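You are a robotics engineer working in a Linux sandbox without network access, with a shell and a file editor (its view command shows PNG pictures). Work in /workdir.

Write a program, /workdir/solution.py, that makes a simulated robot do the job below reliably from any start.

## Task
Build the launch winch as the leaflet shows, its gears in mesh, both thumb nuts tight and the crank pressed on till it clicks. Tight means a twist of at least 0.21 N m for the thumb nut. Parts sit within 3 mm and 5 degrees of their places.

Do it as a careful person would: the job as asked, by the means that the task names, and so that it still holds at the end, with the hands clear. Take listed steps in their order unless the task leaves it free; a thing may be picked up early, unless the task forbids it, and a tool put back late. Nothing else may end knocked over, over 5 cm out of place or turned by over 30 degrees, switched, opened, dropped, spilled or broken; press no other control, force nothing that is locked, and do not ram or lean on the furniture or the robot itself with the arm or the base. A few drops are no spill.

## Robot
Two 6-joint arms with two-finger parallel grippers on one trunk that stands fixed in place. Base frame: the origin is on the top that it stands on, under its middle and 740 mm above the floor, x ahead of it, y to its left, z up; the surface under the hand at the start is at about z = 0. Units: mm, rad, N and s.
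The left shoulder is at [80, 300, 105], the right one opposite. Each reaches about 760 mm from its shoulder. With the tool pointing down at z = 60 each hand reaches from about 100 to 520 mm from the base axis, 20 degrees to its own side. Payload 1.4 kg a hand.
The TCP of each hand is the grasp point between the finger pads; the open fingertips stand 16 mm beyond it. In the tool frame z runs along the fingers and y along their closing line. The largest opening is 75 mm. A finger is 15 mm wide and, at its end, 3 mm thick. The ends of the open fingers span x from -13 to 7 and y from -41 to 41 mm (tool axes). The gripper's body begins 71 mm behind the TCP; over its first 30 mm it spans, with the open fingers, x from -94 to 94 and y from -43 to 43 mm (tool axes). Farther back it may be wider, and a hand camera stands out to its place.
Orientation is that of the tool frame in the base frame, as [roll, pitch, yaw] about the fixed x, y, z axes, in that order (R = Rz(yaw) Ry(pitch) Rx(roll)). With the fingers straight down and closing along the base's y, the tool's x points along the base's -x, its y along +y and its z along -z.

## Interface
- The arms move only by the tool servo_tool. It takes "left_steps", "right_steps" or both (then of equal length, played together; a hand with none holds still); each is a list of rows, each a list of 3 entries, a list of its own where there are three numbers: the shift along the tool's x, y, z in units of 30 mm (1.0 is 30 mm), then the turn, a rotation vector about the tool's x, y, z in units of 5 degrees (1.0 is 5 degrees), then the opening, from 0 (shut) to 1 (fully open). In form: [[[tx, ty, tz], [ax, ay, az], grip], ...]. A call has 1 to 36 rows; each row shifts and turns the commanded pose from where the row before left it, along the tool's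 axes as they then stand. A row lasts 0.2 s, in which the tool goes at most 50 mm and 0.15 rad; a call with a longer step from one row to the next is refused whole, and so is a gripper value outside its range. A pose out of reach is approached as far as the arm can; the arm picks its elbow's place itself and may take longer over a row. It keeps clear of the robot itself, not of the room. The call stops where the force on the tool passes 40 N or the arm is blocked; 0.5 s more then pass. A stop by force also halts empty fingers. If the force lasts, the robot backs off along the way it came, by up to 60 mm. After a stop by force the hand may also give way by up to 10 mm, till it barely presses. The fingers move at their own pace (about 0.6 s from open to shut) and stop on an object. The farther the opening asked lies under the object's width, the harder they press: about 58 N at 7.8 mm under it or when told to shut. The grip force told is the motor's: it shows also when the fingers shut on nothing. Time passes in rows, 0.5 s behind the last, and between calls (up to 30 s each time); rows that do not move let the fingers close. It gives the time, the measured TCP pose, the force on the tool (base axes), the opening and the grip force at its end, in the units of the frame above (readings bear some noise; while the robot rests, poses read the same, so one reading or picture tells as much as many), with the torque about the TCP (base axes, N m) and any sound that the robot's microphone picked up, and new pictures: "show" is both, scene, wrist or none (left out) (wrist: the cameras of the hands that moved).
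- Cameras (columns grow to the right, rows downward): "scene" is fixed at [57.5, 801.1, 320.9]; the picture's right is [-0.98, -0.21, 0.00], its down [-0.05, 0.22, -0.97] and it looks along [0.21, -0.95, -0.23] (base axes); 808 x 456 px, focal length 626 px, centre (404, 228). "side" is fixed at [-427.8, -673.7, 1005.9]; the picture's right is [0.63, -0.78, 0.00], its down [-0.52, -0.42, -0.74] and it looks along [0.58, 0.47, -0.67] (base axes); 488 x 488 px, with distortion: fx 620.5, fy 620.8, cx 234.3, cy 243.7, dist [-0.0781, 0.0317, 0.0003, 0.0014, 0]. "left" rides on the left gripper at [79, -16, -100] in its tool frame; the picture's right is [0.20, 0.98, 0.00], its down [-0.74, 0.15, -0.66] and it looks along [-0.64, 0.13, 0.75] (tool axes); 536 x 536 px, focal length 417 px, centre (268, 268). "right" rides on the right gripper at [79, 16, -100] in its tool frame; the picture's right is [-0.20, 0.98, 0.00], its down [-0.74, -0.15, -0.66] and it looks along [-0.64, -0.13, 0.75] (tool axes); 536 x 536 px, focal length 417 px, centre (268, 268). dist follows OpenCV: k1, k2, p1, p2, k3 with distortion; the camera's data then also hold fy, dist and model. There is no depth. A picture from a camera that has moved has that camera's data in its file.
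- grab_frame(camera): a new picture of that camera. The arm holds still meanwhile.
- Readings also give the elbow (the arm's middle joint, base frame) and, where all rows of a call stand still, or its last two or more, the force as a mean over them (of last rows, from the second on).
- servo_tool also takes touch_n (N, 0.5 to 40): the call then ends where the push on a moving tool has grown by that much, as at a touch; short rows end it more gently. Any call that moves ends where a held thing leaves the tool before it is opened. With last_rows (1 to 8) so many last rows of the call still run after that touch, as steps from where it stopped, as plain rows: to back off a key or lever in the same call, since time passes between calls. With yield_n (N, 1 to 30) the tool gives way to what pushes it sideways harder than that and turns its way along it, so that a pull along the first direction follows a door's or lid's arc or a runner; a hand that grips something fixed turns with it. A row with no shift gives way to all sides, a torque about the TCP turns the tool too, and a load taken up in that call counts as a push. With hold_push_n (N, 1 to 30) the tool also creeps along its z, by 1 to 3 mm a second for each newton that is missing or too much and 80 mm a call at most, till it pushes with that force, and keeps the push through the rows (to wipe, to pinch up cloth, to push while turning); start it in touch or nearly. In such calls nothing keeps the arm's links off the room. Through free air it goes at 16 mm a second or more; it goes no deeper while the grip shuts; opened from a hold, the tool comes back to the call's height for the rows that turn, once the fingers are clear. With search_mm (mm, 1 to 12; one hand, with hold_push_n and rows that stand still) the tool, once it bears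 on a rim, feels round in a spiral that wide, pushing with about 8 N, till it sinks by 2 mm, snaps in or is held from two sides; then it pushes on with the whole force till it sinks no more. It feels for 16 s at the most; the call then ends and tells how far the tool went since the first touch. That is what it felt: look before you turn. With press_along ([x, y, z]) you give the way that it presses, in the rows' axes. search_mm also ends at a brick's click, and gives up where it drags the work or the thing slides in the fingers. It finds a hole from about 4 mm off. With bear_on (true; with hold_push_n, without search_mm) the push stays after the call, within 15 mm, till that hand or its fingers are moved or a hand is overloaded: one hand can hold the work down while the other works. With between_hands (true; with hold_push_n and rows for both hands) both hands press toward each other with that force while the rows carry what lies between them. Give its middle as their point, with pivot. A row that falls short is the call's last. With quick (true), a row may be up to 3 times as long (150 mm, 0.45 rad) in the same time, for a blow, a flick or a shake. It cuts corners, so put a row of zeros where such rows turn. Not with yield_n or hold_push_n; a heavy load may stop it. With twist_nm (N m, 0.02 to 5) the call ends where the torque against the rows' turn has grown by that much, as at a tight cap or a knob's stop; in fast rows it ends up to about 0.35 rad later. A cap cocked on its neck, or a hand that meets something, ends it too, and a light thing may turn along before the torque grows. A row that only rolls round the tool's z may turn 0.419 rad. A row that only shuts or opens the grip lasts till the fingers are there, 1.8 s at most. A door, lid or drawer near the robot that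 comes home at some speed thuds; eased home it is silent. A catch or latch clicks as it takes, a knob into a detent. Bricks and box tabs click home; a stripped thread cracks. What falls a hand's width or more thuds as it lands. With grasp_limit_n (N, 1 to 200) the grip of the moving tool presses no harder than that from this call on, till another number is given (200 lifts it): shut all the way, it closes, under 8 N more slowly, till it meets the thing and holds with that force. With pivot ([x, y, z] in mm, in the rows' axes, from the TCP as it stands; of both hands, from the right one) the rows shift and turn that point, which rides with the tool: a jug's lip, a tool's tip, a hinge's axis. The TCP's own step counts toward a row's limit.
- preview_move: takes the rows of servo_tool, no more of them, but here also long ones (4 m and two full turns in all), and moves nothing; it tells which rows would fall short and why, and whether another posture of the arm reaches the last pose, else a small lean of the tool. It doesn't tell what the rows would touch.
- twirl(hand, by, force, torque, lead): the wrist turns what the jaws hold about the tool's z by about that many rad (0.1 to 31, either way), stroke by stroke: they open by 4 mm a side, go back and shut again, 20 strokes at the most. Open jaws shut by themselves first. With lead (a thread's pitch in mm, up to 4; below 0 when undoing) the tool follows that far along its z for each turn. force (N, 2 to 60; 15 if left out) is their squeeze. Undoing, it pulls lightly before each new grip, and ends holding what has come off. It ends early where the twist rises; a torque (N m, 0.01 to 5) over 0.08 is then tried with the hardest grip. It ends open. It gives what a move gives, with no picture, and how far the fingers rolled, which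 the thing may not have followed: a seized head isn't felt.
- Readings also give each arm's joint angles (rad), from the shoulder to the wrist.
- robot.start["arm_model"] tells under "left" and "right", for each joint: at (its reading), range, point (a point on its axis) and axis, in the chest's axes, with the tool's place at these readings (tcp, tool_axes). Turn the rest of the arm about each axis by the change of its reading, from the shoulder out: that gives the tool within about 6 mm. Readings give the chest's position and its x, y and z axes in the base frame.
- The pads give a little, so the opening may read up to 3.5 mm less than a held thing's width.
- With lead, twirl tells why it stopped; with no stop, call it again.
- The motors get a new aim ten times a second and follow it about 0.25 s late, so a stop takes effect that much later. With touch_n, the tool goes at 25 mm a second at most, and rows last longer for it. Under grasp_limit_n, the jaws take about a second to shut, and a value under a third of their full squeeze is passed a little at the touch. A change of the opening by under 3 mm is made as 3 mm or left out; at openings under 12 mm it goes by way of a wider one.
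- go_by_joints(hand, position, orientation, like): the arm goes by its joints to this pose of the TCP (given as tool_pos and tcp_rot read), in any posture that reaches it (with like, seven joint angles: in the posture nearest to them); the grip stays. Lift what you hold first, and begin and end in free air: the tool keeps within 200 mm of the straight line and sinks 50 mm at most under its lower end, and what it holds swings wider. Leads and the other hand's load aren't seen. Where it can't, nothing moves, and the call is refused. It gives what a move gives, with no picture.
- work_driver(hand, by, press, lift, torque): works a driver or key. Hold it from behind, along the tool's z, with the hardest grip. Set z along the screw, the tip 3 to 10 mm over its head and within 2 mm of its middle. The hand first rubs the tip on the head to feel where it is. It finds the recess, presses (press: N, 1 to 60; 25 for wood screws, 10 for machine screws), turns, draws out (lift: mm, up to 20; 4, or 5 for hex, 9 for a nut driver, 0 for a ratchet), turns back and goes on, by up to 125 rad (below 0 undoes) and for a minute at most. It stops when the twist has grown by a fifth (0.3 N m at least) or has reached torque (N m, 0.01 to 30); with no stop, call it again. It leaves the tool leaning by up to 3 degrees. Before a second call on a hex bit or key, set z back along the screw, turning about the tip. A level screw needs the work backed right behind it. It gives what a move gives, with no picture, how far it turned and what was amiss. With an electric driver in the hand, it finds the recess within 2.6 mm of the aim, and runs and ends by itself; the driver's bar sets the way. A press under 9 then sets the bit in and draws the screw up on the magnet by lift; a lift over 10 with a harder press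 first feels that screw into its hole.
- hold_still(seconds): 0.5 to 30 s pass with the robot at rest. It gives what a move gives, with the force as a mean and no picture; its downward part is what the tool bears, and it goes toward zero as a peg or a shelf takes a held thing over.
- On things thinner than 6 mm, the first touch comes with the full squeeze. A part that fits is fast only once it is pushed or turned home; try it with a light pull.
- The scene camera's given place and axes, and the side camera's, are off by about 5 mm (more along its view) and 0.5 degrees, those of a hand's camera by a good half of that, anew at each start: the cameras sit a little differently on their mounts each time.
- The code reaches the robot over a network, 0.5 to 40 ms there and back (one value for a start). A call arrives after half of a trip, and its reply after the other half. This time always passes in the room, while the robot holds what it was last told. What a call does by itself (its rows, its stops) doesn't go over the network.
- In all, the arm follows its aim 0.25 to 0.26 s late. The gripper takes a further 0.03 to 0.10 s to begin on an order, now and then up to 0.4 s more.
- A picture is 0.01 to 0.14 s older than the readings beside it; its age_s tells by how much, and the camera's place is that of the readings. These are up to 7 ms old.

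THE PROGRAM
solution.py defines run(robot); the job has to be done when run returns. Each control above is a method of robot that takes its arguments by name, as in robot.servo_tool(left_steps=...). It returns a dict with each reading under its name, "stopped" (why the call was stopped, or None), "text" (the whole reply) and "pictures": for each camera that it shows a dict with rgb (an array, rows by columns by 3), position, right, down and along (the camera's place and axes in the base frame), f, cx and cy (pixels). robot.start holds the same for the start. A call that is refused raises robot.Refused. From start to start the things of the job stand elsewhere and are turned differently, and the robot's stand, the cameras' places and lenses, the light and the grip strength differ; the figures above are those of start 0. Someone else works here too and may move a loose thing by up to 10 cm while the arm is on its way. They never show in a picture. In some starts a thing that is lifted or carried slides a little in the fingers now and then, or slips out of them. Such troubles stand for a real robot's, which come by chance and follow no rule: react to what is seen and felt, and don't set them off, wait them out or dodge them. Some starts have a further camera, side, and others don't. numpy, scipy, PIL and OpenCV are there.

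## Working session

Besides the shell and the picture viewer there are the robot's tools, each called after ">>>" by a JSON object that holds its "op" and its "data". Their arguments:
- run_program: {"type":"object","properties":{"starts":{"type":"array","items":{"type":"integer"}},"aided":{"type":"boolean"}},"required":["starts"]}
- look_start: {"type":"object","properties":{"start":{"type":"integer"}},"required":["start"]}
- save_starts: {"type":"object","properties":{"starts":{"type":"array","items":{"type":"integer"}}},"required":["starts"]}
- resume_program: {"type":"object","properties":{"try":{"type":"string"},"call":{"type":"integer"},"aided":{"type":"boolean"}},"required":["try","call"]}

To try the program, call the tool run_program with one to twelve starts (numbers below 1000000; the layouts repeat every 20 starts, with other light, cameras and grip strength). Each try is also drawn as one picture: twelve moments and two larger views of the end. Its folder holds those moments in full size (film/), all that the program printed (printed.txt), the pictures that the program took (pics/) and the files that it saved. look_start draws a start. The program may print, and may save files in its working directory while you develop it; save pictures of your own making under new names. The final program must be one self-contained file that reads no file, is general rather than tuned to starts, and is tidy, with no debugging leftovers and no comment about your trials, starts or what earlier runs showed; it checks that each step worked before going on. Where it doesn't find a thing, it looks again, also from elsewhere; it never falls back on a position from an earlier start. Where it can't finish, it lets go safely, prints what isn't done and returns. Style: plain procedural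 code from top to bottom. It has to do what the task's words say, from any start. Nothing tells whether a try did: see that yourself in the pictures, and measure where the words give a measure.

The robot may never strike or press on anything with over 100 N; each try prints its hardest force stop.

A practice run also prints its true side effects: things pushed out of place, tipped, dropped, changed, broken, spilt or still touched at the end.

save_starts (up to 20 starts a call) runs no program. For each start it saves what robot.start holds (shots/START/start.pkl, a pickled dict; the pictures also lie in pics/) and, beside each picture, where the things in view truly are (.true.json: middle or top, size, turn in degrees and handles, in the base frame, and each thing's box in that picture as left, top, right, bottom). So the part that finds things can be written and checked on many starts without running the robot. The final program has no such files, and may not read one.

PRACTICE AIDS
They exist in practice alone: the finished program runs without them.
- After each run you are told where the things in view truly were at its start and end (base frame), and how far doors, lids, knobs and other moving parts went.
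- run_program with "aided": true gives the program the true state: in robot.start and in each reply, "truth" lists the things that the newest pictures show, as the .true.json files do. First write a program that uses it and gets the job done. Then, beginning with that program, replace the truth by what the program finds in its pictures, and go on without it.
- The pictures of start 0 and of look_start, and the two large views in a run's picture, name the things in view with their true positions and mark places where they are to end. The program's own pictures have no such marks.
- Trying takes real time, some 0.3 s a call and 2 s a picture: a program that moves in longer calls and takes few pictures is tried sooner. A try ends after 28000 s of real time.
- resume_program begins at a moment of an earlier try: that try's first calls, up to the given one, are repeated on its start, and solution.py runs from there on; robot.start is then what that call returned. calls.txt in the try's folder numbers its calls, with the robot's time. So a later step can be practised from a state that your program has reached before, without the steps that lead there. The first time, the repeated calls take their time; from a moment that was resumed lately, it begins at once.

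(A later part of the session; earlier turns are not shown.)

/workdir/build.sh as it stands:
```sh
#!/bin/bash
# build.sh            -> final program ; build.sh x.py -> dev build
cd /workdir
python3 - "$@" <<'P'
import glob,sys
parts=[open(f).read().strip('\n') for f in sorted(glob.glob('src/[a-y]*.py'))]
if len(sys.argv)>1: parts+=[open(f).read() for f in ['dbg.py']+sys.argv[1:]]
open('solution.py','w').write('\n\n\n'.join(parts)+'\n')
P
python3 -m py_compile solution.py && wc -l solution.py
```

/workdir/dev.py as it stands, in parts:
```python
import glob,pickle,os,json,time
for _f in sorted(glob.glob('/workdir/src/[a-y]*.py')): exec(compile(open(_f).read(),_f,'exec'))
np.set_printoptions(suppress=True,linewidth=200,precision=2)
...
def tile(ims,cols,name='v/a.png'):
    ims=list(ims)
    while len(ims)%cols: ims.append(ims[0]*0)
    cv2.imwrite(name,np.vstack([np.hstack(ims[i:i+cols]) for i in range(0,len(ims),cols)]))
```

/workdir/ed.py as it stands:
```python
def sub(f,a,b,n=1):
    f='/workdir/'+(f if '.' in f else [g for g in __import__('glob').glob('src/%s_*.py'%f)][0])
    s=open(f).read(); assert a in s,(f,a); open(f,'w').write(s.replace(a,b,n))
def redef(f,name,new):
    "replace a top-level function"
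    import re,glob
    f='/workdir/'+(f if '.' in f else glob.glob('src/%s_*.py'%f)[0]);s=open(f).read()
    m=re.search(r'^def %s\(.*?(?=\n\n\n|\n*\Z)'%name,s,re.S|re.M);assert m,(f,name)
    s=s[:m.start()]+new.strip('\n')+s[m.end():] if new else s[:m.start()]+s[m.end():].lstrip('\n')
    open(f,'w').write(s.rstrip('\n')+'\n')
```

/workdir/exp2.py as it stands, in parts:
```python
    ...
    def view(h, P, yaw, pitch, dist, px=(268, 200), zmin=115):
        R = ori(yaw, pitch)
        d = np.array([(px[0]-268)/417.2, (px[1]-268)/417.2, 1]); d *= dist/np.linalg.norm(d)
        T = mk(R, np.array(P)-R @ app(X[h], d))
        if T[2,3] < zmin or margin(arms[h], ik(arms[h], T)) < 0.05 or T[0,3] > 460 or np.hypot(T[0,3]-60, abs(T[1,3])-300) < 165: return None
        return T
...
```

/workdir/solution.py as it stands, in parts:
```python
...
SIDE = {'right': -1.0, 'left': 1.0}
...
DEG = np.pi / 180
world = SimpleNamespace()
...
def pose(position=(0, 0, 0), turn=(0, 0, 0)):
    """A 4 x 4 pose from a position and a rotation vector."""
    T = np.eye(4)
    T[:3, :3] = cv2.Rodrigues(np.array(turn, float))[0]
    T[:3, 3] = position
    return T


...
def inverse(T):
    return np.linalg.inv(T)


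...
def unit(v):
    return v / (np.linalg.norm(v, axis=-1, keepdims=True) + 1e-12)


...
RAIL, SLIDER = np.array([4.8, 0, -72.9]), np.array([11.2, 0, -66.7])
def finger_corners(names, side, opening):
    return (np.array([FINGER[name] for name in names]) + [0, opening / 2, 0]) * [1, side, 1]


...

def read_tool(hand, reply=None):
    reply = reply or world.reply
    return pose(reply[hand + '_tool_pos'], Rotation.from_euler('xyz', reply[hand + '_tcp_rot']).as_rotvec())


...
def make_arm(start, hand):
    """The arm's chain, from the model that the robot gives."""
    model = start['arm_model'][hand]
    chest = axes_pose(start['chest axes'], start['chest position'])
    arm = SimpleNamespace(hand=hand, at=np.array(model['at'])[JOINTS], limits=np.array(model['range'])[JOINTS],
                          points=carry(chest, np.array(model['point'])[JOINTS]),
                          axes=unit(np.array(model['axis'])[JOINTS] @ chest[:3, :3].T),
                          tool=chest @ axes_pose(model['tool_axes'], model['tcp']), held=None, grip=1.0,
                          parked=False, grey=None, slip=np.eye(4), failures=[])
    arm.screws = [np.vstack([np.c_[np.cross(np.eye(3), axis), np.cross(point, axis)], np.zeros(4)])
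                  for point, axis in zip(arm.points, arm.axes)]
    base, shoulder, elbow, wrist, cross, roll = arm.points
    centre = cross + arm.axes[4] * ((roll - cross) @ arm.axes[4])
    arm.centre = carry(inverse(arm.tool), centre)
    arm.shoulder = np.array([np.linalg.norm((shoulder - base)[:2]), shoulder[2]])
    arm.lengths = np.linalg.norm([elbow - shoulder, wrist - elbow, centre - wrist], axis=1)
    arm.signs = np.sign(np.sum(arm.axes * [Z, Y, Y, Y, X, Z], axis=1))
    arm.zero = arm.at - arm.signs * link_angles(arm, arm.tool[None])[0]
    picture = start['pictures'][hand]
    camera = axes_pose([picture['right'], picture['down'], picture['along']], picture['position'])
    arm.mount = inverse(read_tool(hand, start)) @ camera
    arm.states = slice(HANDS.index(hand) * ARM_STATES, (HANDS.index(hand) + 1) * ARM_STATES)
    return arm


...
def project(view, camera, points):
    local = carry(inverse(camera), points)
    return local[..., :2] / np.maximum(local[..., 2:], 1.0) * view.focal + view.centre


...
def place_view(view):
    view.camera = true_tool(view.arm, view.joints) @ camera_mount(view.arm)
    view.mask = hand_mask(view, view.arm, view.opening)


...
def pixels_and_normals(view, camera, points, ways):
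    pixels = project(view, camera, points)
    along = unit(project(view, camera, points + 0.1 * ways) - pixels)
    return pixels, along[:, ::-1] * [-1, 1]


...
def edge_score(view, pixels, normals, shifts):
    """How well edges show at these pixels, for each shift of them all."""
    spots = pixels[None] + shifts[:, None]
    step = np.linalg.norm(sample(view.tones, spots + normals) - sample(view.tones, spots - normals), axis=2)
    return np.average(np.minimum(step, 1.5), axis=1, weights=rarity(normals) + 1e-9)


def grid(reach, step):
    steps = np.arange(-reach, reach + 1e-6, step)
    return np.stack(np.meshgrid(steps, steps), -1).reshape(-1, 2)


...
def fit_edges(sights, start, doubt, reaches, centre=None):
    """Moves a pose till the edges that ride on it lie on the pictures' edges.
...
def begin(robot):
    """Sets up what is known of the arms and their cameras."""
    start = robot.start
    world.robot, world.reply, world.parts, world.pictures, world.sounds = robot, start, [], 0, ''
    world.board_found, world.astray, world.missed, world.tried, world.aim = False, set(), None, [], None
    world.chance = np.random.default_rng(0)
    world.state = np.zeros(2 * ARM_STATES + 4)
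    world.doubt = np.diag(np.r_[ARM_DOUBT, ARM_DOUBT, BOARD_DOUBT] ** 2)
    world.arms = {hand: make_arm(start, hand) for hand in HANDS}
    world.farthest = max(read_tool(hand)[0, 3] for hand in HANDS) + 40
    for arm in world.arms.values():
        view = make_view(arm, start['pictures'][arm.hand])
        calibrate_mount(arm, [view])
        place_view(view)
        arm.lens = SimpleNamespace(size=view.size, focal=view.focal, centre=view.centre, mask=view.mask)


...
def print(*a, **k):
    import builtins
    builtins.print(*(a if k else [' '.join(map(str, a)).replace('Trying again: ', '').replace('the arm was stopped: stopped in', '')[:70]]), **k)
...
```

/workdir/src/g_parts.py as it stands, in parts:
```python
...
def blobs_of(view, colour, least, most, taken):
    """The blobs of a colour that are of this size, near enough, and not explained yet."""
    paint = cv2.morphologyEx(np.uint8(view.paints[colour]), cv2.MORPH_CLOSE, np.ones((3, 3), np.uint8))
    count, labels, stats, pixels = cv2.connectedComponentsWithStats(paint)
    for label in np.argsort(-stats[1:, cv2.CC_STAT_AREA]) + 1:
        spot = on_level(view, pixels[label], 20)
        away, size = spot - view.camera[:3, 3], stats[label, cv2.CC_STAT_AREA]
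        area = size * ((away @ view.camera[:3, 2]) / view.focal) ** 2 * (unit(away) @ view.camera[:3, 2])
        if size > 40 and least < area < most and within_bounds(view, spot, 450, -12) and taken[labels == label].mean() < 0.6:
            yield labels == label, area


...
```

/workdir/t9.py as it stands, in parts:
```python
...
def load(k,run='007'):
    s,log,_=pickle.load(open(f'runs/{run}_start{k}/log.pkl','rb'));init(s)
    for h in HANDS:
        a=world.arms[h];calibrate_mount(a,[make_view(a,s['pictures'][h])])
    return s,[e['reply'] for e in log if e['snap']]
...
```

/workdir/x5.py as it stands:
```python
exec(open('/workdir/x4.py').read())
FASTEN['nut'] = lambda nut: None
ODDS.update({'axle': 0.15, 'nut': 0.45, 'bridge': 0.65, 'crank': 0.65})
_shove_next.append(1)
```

```bash
cd /workdir && cat src/e_room.py src/f_find.py
```

```text
# ---------------------------------------------------------------- room to move

FULL_OPENING = 75.0
JOINT_MARGIN = 0.05
SLIDE = 12.0
TIGHTEST = -14.0


def carry_all(poses, points):
    return points @ np.swapaxes(poses[:, :3, :3], 1, 2) + poses[:, None, :3, 3]


def hand_balls(arm, opening):
    """Balls that cover the hand: their centres in tool axes, and their radii."""
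    balls = []
    for z in (15, 11, 6, 0, -7, -15, -24, -34, -45, -56, -66):
        far = np.interp(z, (-66, -37.5, 1.1, 15), (-78, -52.6, -17.6, -5))
        faces = np.interp(z, (-66, 1.1), (3.5, 0)), np.interp(z, (-66, -48, -12, 15), (26, 22.3, 7.5, 2.8))
        balls += [(x, side * (opening / 2 + y), z, max(-z / 30, 0))
                  for x in np.linspace(far, 6.4, 3 + (15 - z) // 11) for y in faces for side in (1, -1)]
    balls += [(x, y, -78, 14) for x in np.linspace(-84, 5, 8) for y in np.linspace(-36, 36, 6)]
    balls += [(-44, 0, z, 44) for z in (-125, -165, -205)]
    eye = arm.mount[:3, 3]
    balls += [(*point, 14) for point in np.linspace((0, 0, -140), eye - 30 * arm.mount[:3, 2], 5)]
    balls += [(*(eye - back * arm.mount[:3, 2]), 24) for back in (5, 22)]
    return np.array(balls)


@cache
def skin(kind):
    """Points all over a part, in its own axes."""
    return np.vstack([at_height(rim_samples(p)[0][::3], height) for p in solids(kind)
                      for height in np.linspace(p.low, p.high, 2 + int((p.high - p.low) / 12))])


def ground_at(points):
    """The height of the board or the table under these points."""
    if not world.board_found:
        return np.zeros(np.shape(points)[:-1])
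    local = carry(inverse(board_pose()), points)
    return (np.abs(local[..., :2] - BOARD_MIDDLE) < BOARD_HALF).all(-1) * BOARD_TOP + board_pose()[2, 3]


def room_from(things, tools, balls):
    """For each tool pose, how near the balls come to these things."""
    return rooms_from(things, tools, balls).min(1)


def rooms_from(things, tools, balls):
    points = carry_all(tools, balls[:, :3])
    room = np.full(points.shape[:2], 30.0)
    for kind, T in things:
        near = np.linalg.norm(points - T[:3, 3], axis=2) - balls[:, 3] < (330 if kind == 'frame' else 150)
        near &= points[..., 2] - balls[:, 3] < 150
        room[near] = np.minimum(room[near], distance_to(kind, T, points[near]) - (near * balls[:, 3])[near])
    return room


def room_over_ground(tools, balls):
    points = carry_all(tools, balls[:, :3])
    return (points[..., 2] - balls[:, 3] - ground_at(points)).min(1)


def room_in_bounds(tools, balls):
    """How far the balls keep from the leaflet behind the board and from what lies beyond its ends."""
    points, radii = carry_all(tools, balls[:, :3]), balls[:, 3]
    if not world.board_found:
        return np.minimum(points[..., 2] - 105, world.farthest + 0.5 * points[..., 2] - points[..., 0]).min(1)
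    x, y, z = np.moveaxis(carry(inverse(board_pose()), points), -1, 0)
    leaflet = np.max([(198 + 0.6 * z - x) / 1.17, np.abs(y) - 240, z - 285], axis=0)
    cloths = np.maximum(np.minimum(y + 420, 430 - y), z - np.where(y < 0, 105, 65))
    return (np.minimum(leaflet, cloths) - radii).min(1)


def distance_to_link(points, start, end):
    along, points = (end - start)[..., None, :], points - start[..., None, :]
    share = np.clip((points * along).sum(-1) / (along ** 2).sum(-1), 0, 1)
    return np.linalg.norm(points - share[..., None] * along, axis=-1)


def guard_balls(arm, opening):
    """Balls round the hand, in tool axes, which the robot keeps off its own body."""
    finger, camera = opening / 2 - 6.5, arm.mount[:3, 3] - 12 * arm.mount[:3, 2]
    pairs = ((0, finger, 5, 22), (-30, finger, -45, 45), (-70, 25, -85, 52))
    return np.array([*[(x, side * y, z, radius) for side in (1, -1) for x, y, z, radius in pairs],
                     (-10, 15 * np.sign(camera[1]), -85, 55), *[(-44, 0, z, 44) for z in (-125, -165, -205)], (*camera, 23)])


def room_from_robot(arm, joints, opening):
    """About how far the arm is from where the robot stops it to keep clear of itself, and its wrist from the table."""
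    (tools, links, _), balls = chain(arm, joints), guard_balls(arm, opening)
    hand = carry_all(tools, balls[:, :3])
    forearm = np.swapaxes(np.linspace(links[:, 2], links[:, 3], 5)[1:], 0, 1)
    whole, radii = np.concatenate([hand, forearm, links[:, 4:5]], 1), np.r_[balls[:, 3], 53, 53, 53, 63, 63]
    foot, other_foot = arm.points[0] * [1, 1, 0], arm.points[0] * [1, -1, 0]
    room = [distance_to_link(hand, *link) - balls[:, 3] - radius for *link, radius in
            ((links[:, 1], links[:, 2], 52), (foot, foot + 39 * Z, 79), (other_foot, other_foot + 39 * Z, 79))]
    room += [distance_to_link(whole, *link) - radii - radius for *link, radius in
             ((0 * Z, 65 * Z, 35), (0 * Z, 450 * Z - 135 * X, 29), (other_foot + 100 * Z, other_foot + 370 * Z, 40))]
    return np.hstack(room + [2 * (links[:, 3:5, 2] - 96)]).min(1)


def obstacles(but=None):
    things = [('frame', board_pose())] if world.board_found else []
    return things + [(part.kind, part.pose) for part in world.parts if part is not but]


def free_room(arm, joints, opening=FULL_OPENING):
    """For each of these joint readings, how near the hand and its load come to anything."""
    tools, balls = true_tool(arm, joints), moving_balls(arm, opening)
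    guarded = np.interp(room_from_robot(arm, joints, opening), (-100, TIGHTEST, 10, 100), (-40, 3, 12, 100))
    return np.min([room_from(obstacles(), tools, balls), room_over_ground(tools, balls),
                   room_in_bounds(tools, balls) + 10, guarded], axis=0)


def opening_of(arm):
    return world.reply[arm.hand + '_grip_width']


def moving_balls(arm, opening):
    """Balls that cover the hand and its load, also were that to slide down somewhat."""
    balls = hand_balls(arm, opening)
    if not arm.held:
        return balls
    slid = shifted(arm.held.pose, -SLIDE * tool_now(arm)[2, :3])
    load = np.vstack([carry(T, skin(arm.held.kind)) for T in (slid, arm.held.pose)])
    return np.vstack([np.c_[load, np.zeros(len(load))], balls])


def raised(arm, joints, level, radius):
    """The joint readings for the same pose at least this high and this far from the arm's foot, leaning if need be."""
    T = true_tool(arm, joints)
    out = (T[:3, 3] - arm.points[0]) * [1, 1, 0]
    T = shifted(T, max(level - T[2, 3], 0) * Z + max(radius - np.linalg.norm(out), 0) * unit(out))
    options = readings_for(arm, np.array([turned_about(T, T[:3, 3], np.cross(unit(out), Z) * lean * DEG)
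                                          for lean in (0, 4, 8, 14, -8, 20, -16, 28, 36, -28)]))
    fitting = options[leeway(arm, options) > JOINT_MARGIN / 2]
    return fitting[0] if len(fitting) else joints


def fine_path(corners, step):
    legs = [np.linspace(a, b, 2 + int(np.abs(b - a).max() / step))[1:] for a, b in zip(corners, corners[1:])]
    return np.vstack([corners[0], *legs])


def low_ways(arm, start, goal):
    """Corners, as joint readings, of ways that bend aside rather than rise, so that a load has not far to fall."""
    tools = true_tool(arm, start + np.outer((0, 0.3, 0.7, 1), goal - start))
    across = unit(np.cross(Z, tools[-1, :3, 3] - tools[0, :3, 3]))
    for up in (0, 20, 45):
        for aside in (0, 45, -45, 90, -90):
            bends = shifted(tools[1:3], aside * across)
            bends[:, 2, 3] = tools[::3, 2, 3].min() + up
            if leeway(arm, readings_for(arm, bends)).min() > JOINT_MARGIN:
                yield [start, *readings_for(arm, bends), goal]


def high_ways(arm, start, goal):
    """Corners of ways that lead ever higher over things and wider round the robot."""
    for level, radius in ((0, 0), (70, 0), (100, 0), (130, 0), (160, 0), (160, 240), (195, 260), (230, 300)):
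        yield [start, raised(arm, start, level, 0), raised(arm, start, level, radius),
               raised(arm, goal, level, radius), raised(arm, goal, level, 0), goal]


def odd_ways(arm, start, goal):
    """Corners of ways that first lead out of a tight spot, and of high ways with a chance bend."""
    steps = world.chance.normal(0, 0.2, (200, 6))
    steps = steps[leeway(arm, start + steps) > min(leeway(arm, start), 0)]
    rooms = np.array([free_room(arm, start + share * steps, opening_of(arm)) for share in (0, 0.2, 0.5, 1)])
    for corners in high_ways(arm, start + steps[(rooms.sum(0) + 20 * rooms.min(0)).argmax()], goal):
        yield [start, *corners]
    high = [raised(arm, each, 200, 0) for each in (start, goal)]
    bends = np.mean(high, axis=0) + world.chance.normal(0, 0.35, (150, 6))
    for bend in bends[np.argsort(true_tool(arm, bends)[:, 2, 3])]:
        if leeway(arm, bend) > JOINT_MARGIN and free_room(arm, bend[None], opening_of(arm))[0] > 25:
            yield [start, high[0], bend, high[1], goal]


def room_to_spare(arm, corners, wanted):
    """By how much a way has more than the wanted room, less near its ends; -inf if it touches more than they do."""
    path = fine_path(corners, 0.03)
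    room = free_room(arm, path, opening_of(arm))
    gone, left = (25 * np.abs(path - end).max(1) for end in (path[0], path[-1]))
    if room.min() < min(room[0] - 1.5, room[-1] - 1.5, 3):
        return -np.inf
    return (room - np.minimum(np.minimum(room[0] + gone, room[-1] + left) - 1.5, wanted)).min()


def route(arm, goal):
    """Joint readings to pass on the way to the goal: the lowest way that is free."""
    start, best = joints_now(arm), (-np.inf, None)
    for corners in low_ways(arm, start, goal) if arm.held else ():
        if room_to_spare(arm, corners, 17) >= 0:
            return corners
    for ways, enough in ((high_ways, -4), (odd_ways, -1000)):
        for corners in ways(arm, start, goal):
            best = max(best, (room_to_spare(arm, corners, 12), corners), key=lambda way: way[0])
            if best[0] >= 0:
                break
        if best[0] > enough:
            return best[1]
    raise Trouble('there is no free way')


# ---------------------------------------------------------------- moving

def row(arm, step=np.zeros(6)):
    return [[float(v) for v in step[:3] / 30], [float(v) for v in step[3:] / (5 * DEG)], float(arm.grip)]


def send(arm, rows, **options):
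    """Plays rows; gives the reason if they were stopped."""
    for first in range(0, len(rows), 36):
        world.reply = world.robot.servo_tool(**{arm.hand + '_steps': rows[first:first + 36]}, show='none', **options)
        world.sounds += world.reply.get('heard') or ''
        if world.reply['stopped']:
            return world.reply['stopped']
    return None


def rows_along(arm, poses, pace):
    """Rows that follow these poses, by about pace mm each, starting and ending gently."""
    steps = np.array([offset(a, b) for a, b in zip(poses, poses[1:])])
    effort = np.max([np.linalg.norm(steps[:, :3], axis=1) / pace, np.linalg.norm(steps[:, 3:], axis=1) / 0.13], axis=0)
    marks = np.r_[0, np.cumsum(effort + 1e-9)]
    shares = np.r_[0.5, np.ones(int(marks[-1])), 0.5] if marks[-1] > 0.5 else np.ones(1)
    rows, at = [], poses[0]
    for mark in np.cumsum(shares) / shares.sum() * marks[-1]:
        i = min(np.searchsorted(marks, mark) - 1, len(steps) - 1)
        then = nudged(poses[i], steps[i] * (mark - marks[i]) / (marks[i + 1] - marks[i]))
        rows.append(row(arm, offset(at, then)))
        at = then
    return rows


def rows_to(arm, tools, pace):
    """Rows that take the tool in straight lines through these true poses."""
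    joints = readings_for(arm, inverse(arm.slip) @ np.array(tools))
    if leeway(arm, joints).min() < -0.01:
        raise Trouble('the place is out of reach')
    return rows_along(arm, [read_tool(arm.hand), *chain(arm, joints)[0]], pace)


def miss(arm, tool):
    """How far the tool is from a pose, in mm; a degree counts as 2 mm."""
    gap = offset(tool_now(arm), tool)
    return max(np.linalg.norm(gap[:3]), 2 * np.linalg.norm(gap[3:]) / DEG)


def glide(arm, tool, pace=12.0):
    """A short straight move."""
    stopped = send(arm, rows_to(arm, [tool], pace) + [row(arm)])
    if stopped:
        raise Trouble('the arm was stopped: ' + stopped)


def feel(arm, tool, pace, push):
    """A slow straight move that ends where it meets this much push; tells whether it did."""
    stopped = send(arm, rows_to(arm, [tool], pace) + [row(arm)], touch_n=push)
    if arm.held and not holding(arm):
        raise Trouble(f'the {arm.held.kind} has left the fingers')
    return bool(stopped)


def rise(arm, by, pace=12.0):
    glide(arm, shifted(tool_now(arm), by * Z), pace)


def holding(arm):
    """Whether the fingers are still as far apart as the part is wide."""
    return -4.5 < opening_of(arm) - arm.held.hold.width < 2.5


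def setback(arm, tools):
    """For each tool pose, a cost for being like one at which this arm has failed."""
    costs = np.zeros(len(tools))
    for failed in arm.failures:
        alike = (tools[:, :3, :3] * failed[:3, :3]).sum((1, 2)) > 1 + 2 * np.cos(25 * DEG)
        costs += 2.0 * (alike & (np.linalg.norm(tools[:, :3, 3] - failed[:3, 3], axis=1) < 50))
    return costs


def lift_out(arm, by):
    """Lifts the hand straight up, as far as it reaches and nothing holds it back."""
    for _ in np.arange(0, by, 15):
        tool = shifted(tool_now(arm), 15 * Z)
        if leeway(arm, readings_for(arm, tool)[0]) < 0.02 or send(arm, rows_to(arm, [tool], 5), touch_n=20):
            return


def open_in_the_clear(arm, opening):
    """Sets the fingers' opening, after lifting the hand till they have room for that."""
    balls = np.vstack([hand_balls(arm, each) for each in np.linspace(opening_of(arm), opening, 5)])
    tools = np.array([shifted(tool_now(arm), up * Z) for up in range(0, 100, 15)])
    lift_out(arm, 15 * np.cumprod(room_from(obstacles(), tools, balls) < 6).sum())
    set_opening(arm, opening)


def travel(arm, tool, opening=None):
    """Takes the hand to a true pose by a free way, with this opening, after the other arm has made room."""
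    for other in world.arms.values():
        if other is not arm:
            park(other)
    world.aim = arm, tool
    if opening is not None and abs(opening - opening_of(arm)) > 3:
        open_in_the_clear(arm, opening)
    follow(arm, tool)


def follow(arm, tool):
    goal = readings_for(arm, tool)[0]
    if leeway(arm, goal) < 0:
        raise Trouble('the place is out of reach')
    arm.parked, arm.slip = False, np.eye(4)
    for _ in range(2):
        poses = chain(arm, fine_path(route(arm, goal), 0.05))[0]
        stopped = send(arm, rows_along(arm, poses, 28.0 if arm.held else 42.0) + [row(arm)])
        if stopped:
            raise Trouble('the arm was stopped: ' + stopped)
        if miss(arm, tool) < 15:
            return
    raise Trouble('the arm fell short')


def park(arm):
    """Takes an arm to its own side, out of the other's way."""
    if not arm.parked:
        swing = SIDE[arm.hand] * 50 * DEG
        spot = arm.points[0] * [1, 1, 0] + (250 * np.cos(swing), 250 * np.sin(swing), 185)
        follow(arm, pose(spot) @ tool_turn(swing, 12 * DEG))
        arm.parked = True


def set_opening(arm, opening):
    arm.grip = float(np.clip(opening / FULL_OPENING, 0, 1))
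    send(arm, [row(arm)] * 2)
    return opening_of(arm)


def photograph(arm):
    world.reply = world.robot.servo_tool(**{arm.hand + '_steps': [row(arm)]}, show='wrist')
    return make_view(arm, world.reply['pictures'][arm.hand])
# ---------------------------------------------------------------- finding things

BOARD_DOUBT = np.array([25.0, 25.0, 0.5, 4 * DEG])


def allow_for_shift():
    """Lets the next pictures find the frame a little way off, as after a push."""
    world.doubt[-4:, -4:] += np.diag(np.square([1.0, 1.0, 0, 0.3 * DEG]))


def ring_spots(level, inner, outer):
    """The likeliest middles of a bright ring in a picture of a level plane, 1 mm to the pixel."""
    radius = np.linalg.norm(grid(18, 1), axis=1).reshape(37, 37)
    band, beside = (radius > inner) & (radius < outer), (radius > outer + 2) & (radius < 18.5)
    on, around, within = (cv2.filter2D(level, -1, np.float32(k / k.sum())) for k in (band, beside, radius < inner - 2))
    fit = on - np.maximum(around, within)
    rows, columns = np.nonzero((fit == cv2.dilate(fit, np.ones((15, 15)))) & (fit > 0.08))
    return sorted(zip(fit[rows, columns], rows, columns), reverse=True)[:6]


def board_through(eye, yellow_ray, red_ray, up):
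    """The board's pose that has its two rings on these rays and this upright."""
    yellow_ring, red_ring = (-ray / (ray @ up) for ray in (yellow_ray, red_ray))
    along = unit(yellow_ring - red_ring)
    scale = (HOLES[0] - HOLES[3]) / np.linalg.norm(yellow_ring - red_ring)
    return axes_pose([np.cross(along, up), along, up], eye + scale * yellow_ring - HOLES[0] * along - PLATE_TOP * up)


def find_board(view):
    """Finds the frame by its yellow and its red ring, and registers the picture with it."""
    eye = view.camera[:3, 3]
    x, y = np.meshgrid(*(at + np.arange(-400, 401) for at in eye[:2]), indexing='ij')
    plane = np.dstack([x, y, np.full(x.shape, PLATE_TOP)])
    pixels = project(view, view.camera, plane)
    red, green, blue = np.moveaxis(np.log(sample(view.rgb, pixels) + 8) * in_sight(view, pixels)[..., None], 2, 0)
    pairs = [(a * b, plane[i, j], plane[k, m]) for a, i, j in ring_spots(np.float32(green - blue), 8.7, 12.2)
             for b, k, m in ring_spots(np.float32(red - green), 10.0, 12.9) if abs(np.hypot(i - k, j - m) - 120) < 16]
    before = world.state, world.doubt, world.board_found
    for _, yellow_ring, red_ring in sorted(pairs, key=lambda pair: -pair[0])[:3]:
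        boards = [board_through(eye, yellow_ring - eye, red_ring - eye, unit(Z + lean))
                  for lean in 0.05 * np.array([0 * X, X, -X, Y, -Y])]
        if not world.board_found:
            world.state = np.r_[world.state[:-4], boards[0][:2, 3], 0, heading(boards[0][:3, 0])]
            world.doubt = np.pad(world.doubt[:-4, :-4], (0, 4)) + np.diag(np.r_[np.zeros(2 * ARM_STATES), BOARD_DOUBT ** 2])
            world.board_found = True
        if register(view, [inverse(view.camera) @ board for board in boards]):
            return True
        world.state, world.doubt, world.board_found = before
        place_view(view)
    return False
```

```bash
cd /workdir && sed -n '1,120p;193,290p' src/d_vision.py; awk '{l=length($0); if(l>120)a++; if(l>130)b++; if(l>140)c++} END{print a,b,c}' src/*.py
```

```text
# ---------------------------------------------------------------- pictures

def project(view, camera, points):
    local = carry(inverse(camera), points)
    return local[..., :2] / np.maximum(local[..., 2:], 1.0) * view.focal + view.centre


def on_level(view, pixels, height):
    """Where the rays through these pixels meet a level plane."""
    local = (np.asarray(pixels) - view.centre) / view.focal
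    rays, eye = local @ view.camera[:3, :2].T + view.camera[:3, 2], view.camera[:3, 3]
    return eye + rays * (height - eye[2]) / np.minimum(rays[..., 2:], -1e-3)


def fill(mask, pixels, value=1):
    cv2.fillPoly(mask, [np.round(np.clip(pixels, -4000, 4000) * 8).astype(np.int32)], value, shift=3)


def hull(pixels):
    return cv2.convexHull(np.float32(pixels))[:, 0]


def hand_mask(view, arm, opening):
    """Where the hand itself is in its camera's picture."""
    mask = np.zeros(view.size, np.uint8)
    mount = camera_mount(arm)
    for side in (1, -1):
        for names in FINGER_PIECES:
            fill(mask, hull(project(view, mount, finger_corners(names, side, opening))))
    body = [SLIDER + (x, y, z) for x in (0, 15) for y in (-60, 60) for z in (0, -28)]
    fill(mask, hull(project(view, mount, body)))
    return cv2.dilate(mask, np.ones((7, 7), np.uint8)) > 0


def finger_depths(arm, opening):
    """For each pixel of the hand's camera, how far off the fingers are."""
    lens, back = arm.lens, inverse(camera_mount(arm))
    rays = np.dstack([(np.dstack(np.indices(lens.size)[::-1]) - lens.centre) / lens.focal, np.ones(lens.size)])
    depths = np.full(lens.size, 1000.0)
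    for side in (1, -1):
        for names in FINGER_PIECES:
            enter, leave = 0, 1000
            for *normal, level in ConvexHull(carry(back, finger_corners(names, side, opening))).equations:
                rates = rays @ normal + 1e-12
                enter = np.maximum(enter, np.where(rates < 0, -level / rates, 0))
                leave = np.minimum(leave, np.where(rates > 0, -level / rates, 1000))
            depths = np.where(enter < leave, np.minimum(enter, depths), depths)
    return cv2.erode(np.float32(depths), np.ones((5, 5)))


def make_view(arm, picture):
    """A picture, readied for measuring, with the camera's pose as the arm's model has it."""
    rgb = np.float32(picture['rgb'])
    world.pictures += 1
    view = SimpleNamespace(arm=arm, number=world.pictures, size=rgb.shape[:2], focal=picture['f'], joints=joints_now(arm),
                           centre=np.array([picture['cx'], picture['cy']]) - 0.5,
                           opening=world.reply[arm.hand + '_grip_width'], rgb=cv2.GaussianBlur(rgb, (0, 0), 0.8),
                           tones=cv2.GaussianBlur(np.sqrt(rgb + 4), (0, 0), 0.6), puzzles=[])
    place_view(view)
    return view


def place_view(view):
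    view.camera = true_tool(view.arm, view.joints) @ camera_mount(view.arm)
    view.mask = hand_mask(view, view.arm, view.opening)


def sample(image, pixels):
    return cv2.remap(image, np.float32(pixels), None, cv2.INTER_LINEAR, borderMode=cv2.BORDER_REPLICATE)


def in_sight(view, pixels):
    spots = np.clip(np.round(pixels), 0, np.array(view.size[::-1]) - 1).astype(int)
    return (np.abs(pixels - view.centre) < view.centre - 4).all(-1) & ~view.mask[spots[..., 1], spots[..., 0]]


def before_hand(view, camera, points):
    """Which points of a held part are in the picture and not behind the fingers."""
    pixels, depth = project(view, camera, points), carry(inverse(camera), points)[..., 2]
    spots = np.clip(np.round(pixels), 0, np.array(view.size[::-1]) - 1).astype(int)
    fingers = view.arm.held.fingers[spots[..., 1], spots[..., 0]]
    inside = (np.abs(pixels - view.centre) < view.centre - 4).all(-1)
    return in_sight(view, pixels) | inside & (depth > 10) & (depth < np.where(fingers < 1000, fingers - 1, 150))


def pixels_and_normals(view, camera, points, ways):
    pixels = project(view, camera, points)
    along = unit(project(view, camera, points + 0.1 * ways) - pixels)
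    return pixels, along[:, ::-1] * [-1, 1]


def nearest_edges(view, pixels, normals, reach):
    """For each pixel, how far along its normal the likeliest edge lies, and how strong it is."""
    steps = np.arange(-reach - 1, reach + 1.01, 0.5)
    line = pixels[:, None] + steps[None, :, None] * normals[:, None]
    along = (normals[:, ::-1] * [1, -1])[:, None]
    profile = sum(sample(view.tones, line + k * along) for k in (-1, 0, 1)) / 3
    rise = profile[:, 2:] - profile[:, :-2]
    slope = np.linalg.norm(rise, axis=2) if rise.ndim == 3 else np.maximum(rise, 0)
    steps = steps[2:-2]
    peaks = (slope[:, 1:-1] >= slope[:, :-2]) & (slope[:, 1:-1] > slope[:, 2:])
    merit = slope[:, 1:-1] * peaks * np.exp(-0.8 * (steps / reach) ** 2)
    best, rows = merit.argmax(1), np.arange(len(pixels))
    before, top, after = (slope[rows, best + k] for k in range(3))
    fine = np.clip(0.25 * (before - after) / np.minimum(before - 2 * top + after, -1e-6), -0.3, 0.3)
    return steps[best] + fine, top * peaks.any(1)


def edge_score(view, pixels, normals, shifts):
    """How well edges show at these pixels, for each shift of them all."""
    spots = pixels[None] + shifts[:, None]
    step = np.linalg.norm(sample(view.tones, spots + normals) - sample(view.tones, spots - normals), axis=2)
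    return np.average(np.minimum(step, 1.5), axis=1, weights=rarity(normals) + 1e-9)


def grid(reach, step):
    steps = np.arange(-reach, reach + 1e-6, step)
    return np.stack(np.meshgrid(steps, steps), -1).reshape(-1, 2)


def calibrate_mount(arm, views):
    """Finds how the camera sits on the hand, from the outline of the open fingers."""
    def gripper_edges(view):
        inward = -SIDE[arm.hand]
        lines = [(RAIL + inward * 9 * Y, RAIL + inward * 30 * Y, 10), (SLIDER - inward * 12 * Y, SLIDER - inward * 2 * Y, 6)]
        for side in (1, -1):
            for a, b, count in (('tip_back', 'knuckle', 14), ('knuckle', 'back', 14), ('tip_near', 'tip_far', 6),
                                ('tip_far', 'pad_far', 10), ('pad_far', 'flank_far', 14), ('tip_near', 'tip_back', 2)):
                lines.append((*finger_corners((a, b), side, view.opening), count))
        points = np.vstack([np.linspace(0.9 * a + 0.1 * b, 0.1 * a + 0.9 * b, count) for a, b, count in lines])
        ways = np.vstack([np.tile(unit(b - a), (count, 1)) for a, b, count in lines])
        keep = (np.abs(project(view, arm.mount, points) - view.centre) < view.centre - 20).all(1)
        return points[keep], ways[keep]

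    def sights(T):
        return [(view, np.eye(4), *gripper_edges(view)) for view in views]

    edges = [gripper_edges(view) for view in views]
    trials = []
    for step in [(x, y, z) for x, y in grid(7, 1) for z in (-8, -4, 0, 4, 8)]:
        mount = arm.mount @ pose(step)
        trials.append((sum(edge_score(view, *pixels_and_normals(view, mount, *edge), np.zeros((1, 2)))[0]
                           for view, edge in zip(views[:2], edges)), step))
    start, centre = inverse(arm.mount @ pose(max(trials)[1])), inverse(arm.mount)
    doubt = np.diag(np.r_[np.full(3, 3.0), np.full(3, 0.25 * DEG)] ** 2)
    T, _, found = fit_edges(sights, start, doubt, (8, 6, 4, 3, 2, 2), centre)
    arm.mount = inverse(T)
    return found


def board_in_camera(view, state, joints):
    arm = view.arm
    return inverse(true_tool(arm, joints, state[arm.states]) @ camera_mount(arm, state[arm.states])) @ board_pose(state)


def register(view, starts=None, play=1.0):
    """Measures the camera's pose against the board and corrects the arm's model with it (a Kalman step).

    play tells how many times more than usual the joints may be off the model.
    """
    place_view(view)
    expected = board_in_camera(view, world.state, view.joints)
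    by_state = np.zeros((6, len(world.state)))
    for i in [*range(len(world.state))[view.arm.states], -4, -3, -2, -1]:
        state = world.state.copy()
        state[i] += 1e-4
        by_state[:, i] = offset(expected, board_in_camera(view, state, view.joints)) / 1e-4
    by_joint = np.array([offset(expected, board_in_camera(view, world.state, view.joints + step))
                         for step in np.diag(play * JOINT_NOISE)]).T
    doubt = by_state @ world.doubt @ by_state.T + by_joint @ by_joint.T + np.diag([0.02] * 3 + [2e-7] * 3)
    board, things = board_pose(), things_in(view)[1:]
    warmth = SimpleNamespace(focal=view.focal, centre=view.centre,
                             tones=12 * np.log(view.tones[..., 0] / view.tones[..., 2]))

    def frame_sights(T):
        points, ways = visible_edges(view, board @ inverse(T), 'frame', board, things)
        if any(part.fixed and part.kind == 'bridge' for part in world.parts):
            others = [(kind, at) for kind, at in things if kind != 'bridge'] + [('frame', board)]
            more = visible_edges(view, board @ inverse(T), 'bridge', shifted(board, POST_TOP * Z), others)
            points, ways = np.vstack([points, more[0] + POST_TOP * Z]), np.vstack([ways, more[1]])
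        return [(view, np.eye(4), points, ways)]

    def sights(T):
        border = visible_edges(view, board @ inverse(T), 'mat', board, things + [('frame', board)])
        return frame_sights(T) + [(warmth, np.eye(4), *border)]

    if starts:
        starts = [fit_edges(frame_sights, T, doubt, (6, 5, 4, 3), expected)[0] for T in starts]
        reaches = (10, 6, 4, 3, 2, 2)
    else:
        (_, _, points, ways), (_, _, border, _) = sights(expected)
        every = np.vstack([points, border])
        if len(every) < 12:
            return 0.0
        spread = np.array([project(view, inverse(nudged(expected, step)), every) for step in np.linalg.cholesky(doubt).T])
        spread -= project(view, inverse(expected), every)
        reach = np.clip(3 * np.median(np.sqrt((spread ** 2).sum((0, 2)))), 4, 70)
        starts, reaches = [expected], (reach, max(3, reach / 2), 3, 2, 2)
        if reach > 7 and len(points) > 100:
            starts, reaches = [best_shift(view, expected, points, ways, reach, 2)[1]], (10, 8, 6, 5, 4, 3, 2, 2)
        elif reach > 20:
            return 0.0
    T, left, found = max((fit_edges(sights, T, doubt, reaches, expected) for T in starts), key=lambda fit: fit[2])
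    change = offset(expected, T)
    if found < (0.5 if reaches[0] < 10 else 0.7) or change @ np.linalg.solve(doubt, change) > 60:
        return 0.0
    gain = world.doubt @ by_state.T @ np.linalg.inv(doubt)
    world.state = world.state + gain @ change
    world.doubt = world.doubt - gain @ (doubt - left) @ gain.T
    view.camera = board_pose() @ inverse(T)
    for part in world.parts:
        part.pose = board_pose() @ inverse(board) @ part.pose
    return found
79 25 3
```

```bash
cd /workdir && export OMP_NUM_THREADS=1 && python3 - <<'E'
from ed import *
redef('d','calibrate_mount','''
def gripper_edges(view):
    """Points on the outline of the open fingers and of their rail, with their directions, in tool axes."""
    inward = -SIDE[view.arm.hand]
    lines = [(RAIL + inward * 9 * Y, RAIL + inward * 30 * Y, 10), (SLIDER - inward * 12 * Y, SLIDER - inward * 2 * Y, 6)]
    for side in (1, -1):
        for a, b, count in (('tip_back', 'knuckle', 14), ('knuckle', 'back', 14), ('tip_near', 'tip_far', 6),
                            ('tip_far', 'pad_far', 10), ('pad_far', 'flank_far', 14), ('tip_near', 'tip_back', 2)):
            lines.append((*finger_corners((a, b), side, view.opening), count))
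    points = np.vstack([np.linspace(0.9 * a + 0.1 * b, 0.1 * a + 0.9 * b, count) for a, b, count in lines])
    ways = np.vstack([np.tile(unit(b - a), (count, 1)) for a, b, count in lines])
    keep = (np.abs(project(view, view.arm.mount, points) - view.centre) < view.centre - 20).all(1)
    return points[keep], ways[keep]


def calibrate_mount(view):
    """Finds how the camera sits on the hand, from the outline of the open fingers."""
    arm, edges = view.arm, gripper_edges(view)
    mounts = [arm.mount @ pose((x, y, z)) for x, y in grid(7, 1) for z in (-8, -4, 0, 4, 8)]
    start = max(mounts, key=lambda mount: edge_score(view, *pixels_and_normals(view, mount, *edges), np.zeros((1, 2)))[0])
    doubt = np.diag(np.r_[np.full(3, 3.0), np.full(3, 0.25 * DEG)] ** 2)
    T = fit_edges(lambda _: [(view, np.eye(4), *edges)], inverse(start), doubt, (8, 6, 4, 3, 2, 2), inverse(arm.mount))[0]
    arm.mount = inverse(T)
    place_view(view)
''')
sub('m',"""        calibrate_mount(arm, [view])
        place_view(view)
""","""        calibrate_mount(view)
""")
sub('c',"""def read_tool(hand, reply=None):
    reply = reply or world.reply
    return pose(reply[hand + '_tool_pos'], Rotation.from_euler('xyz', reply[hand + '_tcp_rot']).as_rotvec())
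""","""def read_tool(hand):
    return pose(world.reply[hand + '_tool_pos'], Rotation.from_euler('xyz', world.reply[hand + '_tcp_rot']).as_rotvec())
""")
sub('c',"read_tool(hand, start)","read_tool(hand)")
E
cat > t72.py <<'E'
import glob,pickle,numpy as np,sys
from types import SimpleNamespace
out=[]
for d in ('v/src_ctx12a','src'):
    g={}
    for f in sorted(glob.glob(d+'/[a-y]*.py')): exec(compile(open(f).read(),f,'exec'),g)
    r=[]
    for k in (0,7,13):
        g['begin'](SimpleNamespace(start=pickle.load(open(f'shots/{k}/start.pkl','rb'))));r+=[a.mount for a in g['world'].arms.values()]
    out.append(np.array(r))
print(np.abs(out[0]-out[1]).max())
E
python3 t72.py; ./build.sh; python3 -m pyflakes solution.py 2>&1 | head; python3 - <<'E'
import ast,re,collections
s=open('/workdir/solution.py').read();t=ast.parse(s)
names=collections.Counter(n.id for n in ast.walk(t) if isinstance(n,ast.Name) and isinstance(n.ctx,ast.Load))
defs=[n.name for n in t.body if isinstance(n,(ast.FunctionDef,ast.ClassDef))]+[x.id for n in t.body if isinstance(n,ast.Assign) for tg in n.targets for x in ast.walk(tg) if isinstance(x,ast.Name)]
print('unused',[d for d in defs if not names[d]])
for f in ast.walk(t):
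    if isinstance(f,ast.FunctionDef):
        st={n.id for n in ast.walk(f) if isinstance(n,ast.Name) and isinstance(n.ctx,ast.Store)}|{a.arg for a in f.args.args}
        ld={n.id for n in ast.walk(f) if isinstance(n,ast.Name) and isinstance(n.ctx,ast.Load)}
        if st-ld-{'_'}: print(f.name,st-ld-{'_'})
E
cat x4.py
```

```text
0.0
2816 solution.py
python3.13: No module named pyflakes
unused ['run']
blobs_of {'count'}
exec(open('/workdir/x3.py').read())
_dice = np.random.default_rng(int(time.time() * 1000) % 100000 + os.getpid())
_send, _bring, _dropped, _tries_at, _shove_next = send, bring, set(), tries_at, []
ODDS = {'axle': 0.2, 'pinion': 0.4, 'short spacer': 0.3, 'tall spacer': 0.3, 'nut': 0.35}
def bring(arm, goal):
    global send
    key = (world.done, goal.entry > 0)
    if key not in _dropped and _dice.random() < ODDS.get(arm.held.kind, 0.5) * (1 if goal.entry else 0.3):
        def dropping(arm, rows, **o):
            global send
            if not arm.held: return _send(arm, rows, **o)
            send = _send; k = int(_dice.integers(2, max(len(rows) - 1, 3))); g = (arm.held.hold.width + 14) / 75
            _send(arm, rows[:k] + [[r[0], r[1], g] for r in rows[k:k + 2]] + [[[0, 0, 0], [0, 0, 0], g]] * 2 + [row(arm)] * 3)
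            say('DROP', arm.held.kind, rel(held_pose(arm)), 'row', k, 'of', len(rows))
            return 'DROP ' + arm.held.kind
        send = dropping
    _dropped.add(key)
    try: return _bring(arm, goal)
    finally: send = _send
def tries_at(part):
    import sys
    if sys._getframe(1).f_code.co_name == 'fetch' and part.kind == 'axle' and not is_level(part.pose) and part.distance < NEAR and not _shove_next:
        _shove_next.append(1); return 5
    return _tries_at(part)
```

```bash
cd /workdir && export OMP_NUM_THREADS=1 && python3 - <<'E'
from ed import *
sub('g',"count, labels, stats, pixels = cv2","_, labels, stats, pixels = cv2")
E
mkdir -p v/old && cp v/src_ctx12a/*.py v/old/ && sed -i "s#glob.glob('/workdir/src/\[a-y\]\*.py')#glob.glob(os.environ.get('SRC','/workdir/src')+'/[a-y]*.py')#" dev.py && R="019_start41 019_start46 019_start50 019_start59"; (time SRC=/workdir/v/old python3 bench.py $R) 2>&1 | head -12 | cut -c1-140; python3 bench.py $R | cut -c1-140 | head -40
```

```text
time/pic 1.49 pics 182
axle          near {'ok': 21, 'OFF': 4}  far {'ok': 36, 'OFF': 9, 'TILT': 2, 'GHOST': 6, 'MISS': 1}
pinion        near {'ok': 3}  far {'OFF': 2, 'ok': 6}
short spacer  near {}  far {'ok': 34, 'GHOST': 2, 'MISS': 1}
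tall spacer   near {}  far {'KIND': 3, 'ok': 25, 'OFF': 1}
blue gear     near {'ok': 1}  far {'ok': 33, 'MISS': 1}
green gear    near {'ok': 6}  far {'ok': 54}
drum          near {'OFF': 1}  far {'ok': 28, 'KIND': 7, 'MISS': 4, 'OFF': 1}
bridge        near {'ok': 4}  far {'ok': 75}
nut           near {'TILT': 1, 'ok': 8}  far {'ok': 60, 'TILT': 5, 'GHOST': 1}
crank         near {'ok': 5, 'MISS': 3, 'GHOST': 2}  far {'ok': 45, 'GHOST': 6, 'MISS': 1, 'OFF': 1}
start41 #36 nut TILT d235 reg m0.59 [0. 5. 6.] tilt 90/0
time/pic 1.39 pics 182
axle          near {'ok': 21, 'OFF': 4}  far {'ok': 36, 'OFF': 9, 'TILT': 2, 'GHOST': 4, 'MISS': 1}
pinion        near {'ok': 3}  far {'OFF': 2, 'ok': 6}
short spacer  near {}  far {'ok': 35, 'GHOST': 3}
tall spacer   near {}  far {'KIND': 3, 'ok': 26, 'TILT': 1}
blue gear     near {'ok': 1}  far {'ok': 33, 'MISS': 1}
green gear    near {'ok': 6}  far {'ok': 53}
drum          near {'OFF': 1}  far {'ok': 28, 'KIND': 8, 'MISS': 4, 'OFF': 1}
bridge        near {'ok': 3}  far {'ok': 74, 'OFF': 1}
nut           near {'ok': 8}  far {'ok': 60, 'TILT': 5, 'GHOST': 1}
crank         near {'ok': 5, 'MISS': 3, 'GHOST': 2}  far {'ok': 45, 'GHOST': 5, 'MISS': 1, 'OFF': 1}
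start41 #154 short spacer GHOST d432 reg m0.63 [233. 253.   7.] tilt 0/0
start41 #372 crank GHOST d404 reg m0.86 [ 148. -211.   18.] tilt 0/0
start41 #372 axle GHOST d318 reg m0.68 [139. -31.  31.] tilt 0/0
start41 #383 axle OFF d184 reg m0.79 [ 7.  1. -0.] tilt 90/90
start41 #419 crank MISS d161 NOREG m0.00 [ 0. -0.  0.] tilt 0/91
start41 #512 crank GHOST d408 reg m0.59 [  69. -148.   26.] tilt 0/0
start46 #119 drum OFF d222 reg m0.89 [ 2. -1. -4.] tilt 0/0
start46 #228 short spacer GHOST d392 reg m0.61 [ 13. 250.  17.] tilt 0/0
start46 #357 short spacer GHOST d388 reg m0.60 [  8. 250.  17.] tilt 0/0
start46 #401 axle OFF d186 reg m0.78 [-3. -9. -0.] tilt 90/90
start46 #432 axle OFF d187 reg m0.76 [-2. -7. -0.] tilt 90/90
start46 #469 axle OFF d189 reg m0.75 [-3. -7. -0.] tilt 90/90
start46 #505 nut GHOST d466 reg m0.67 [  12. -369.    9.] tilt 0/0
start46 #505 axle GHOST d315 reg m0.70 [  13. -206.   14.] tilt 0/0
start46 #505 axle GHOST d279 reg m0.62 [104. -94.  16.] tilt 0/0
start50 #179 crank MISS d232 reg m0.00 [0. 0. 0.] tilt 0/91
start50 #179 crank GHOST d219 reg m0.66 [59. 99. 28.] tilt 0/0
start59 #12 crank GHOST d357 reg m0.64 [   5. -152.   28.] tilt 0/0
start59 #22 crank GHOST d392 reg m0.70 [ 79. 147.  19.] tilt 0/0
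start59 #24 crank MISS d223 reg m0.00 [0. 0. 0.] tilt 0/91
start59 #24 crank GHOST d201 reg m0.65 [ 67. 158.  19.] tilt 0/0
start59 #116 crank GHOST d255 reg m0.66 [  14. -150.   26.] tilt 0/0
start59 #131 axle GHOST d349 reg m0.67 [  8. 205.  14.] tilt 0/0
```

```bash
cd /workdir && ./build.sh x5.py && cat x3.py
```

```text
2894 solution.py
LAST = 13
traced('check_place', lambda r, t, view, part, *a: say('check', part.kind, r, '%.2f' % part.merit, rel(part.pose)))
traced('tighten', lambda r, t, arm, free: say('tighten', r, free, twist_felt(arm)))
traced('grip_nut', lambda r, t, arm, *a: say('  grip_nut', rel(tool_now(arm)), twist_felt(arm)))
traced('set_in', lambda r, t, step: mark('set_in'))
traced('do_step', lambda r, t, step: None)
traced('recover', lambda r, t: mark('recovered'))
traced('shove', lambda r, t, part: mark('shove'))
traced('best_shove', lambda r, t, part, arms: say('best_shove', part.kind, rel(part.pose), r[0].hand, rel(r[1]), r[2]))
traced('locate', lambda r, t, *a: say('locate', r.kind, '%.2f d%.0f' % (r.merit, r.distance), rel(r.pose)))
traced('fallen_into_place', lambda r, t, *a: r and say('FALLEN INTO PLACE'))
traced('route', lambda r, t, arm, goal: arm.held and say('route', 'low' if len(r) == 4 else 'high', np.round(true_tool(arm, np.array(r))[:, 2, 3]), '%.1fs' % t))
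def job():
    if not hasattr(world, 'done'):
        persist(get_bearings); persist(survey); world.done = 0; mark('survey')
        for p in world.parts: say(p.kind, round(p.merit, 2), rel(p.pose))
    for p in world.parts:
        if p.step: p.step = next(s for s in STEPS if (s.kind, s.y) == (p.step.kind, p.step.y))
    try:
        for step in STEPS[world.done:LAST]:
            say('=== STEP', step.kind, step.y)
            persist(do_step, step)
            world.done += 1; mark('done')
        print('ALL DONE')
    except Trouble:
        print('GAVE UP', world.done); persist(recover)
    persist(clear_away)
ATTEMPTS = 7
_locate, _lost = locate, []
def locate(*a):
    if len(_lost) > 1: raise Trouble('ABORT')
    try: return _locate(*a)
    except Trouble as e:
        _lost.extend([1] * ('to be found' in str(e))); raise
```

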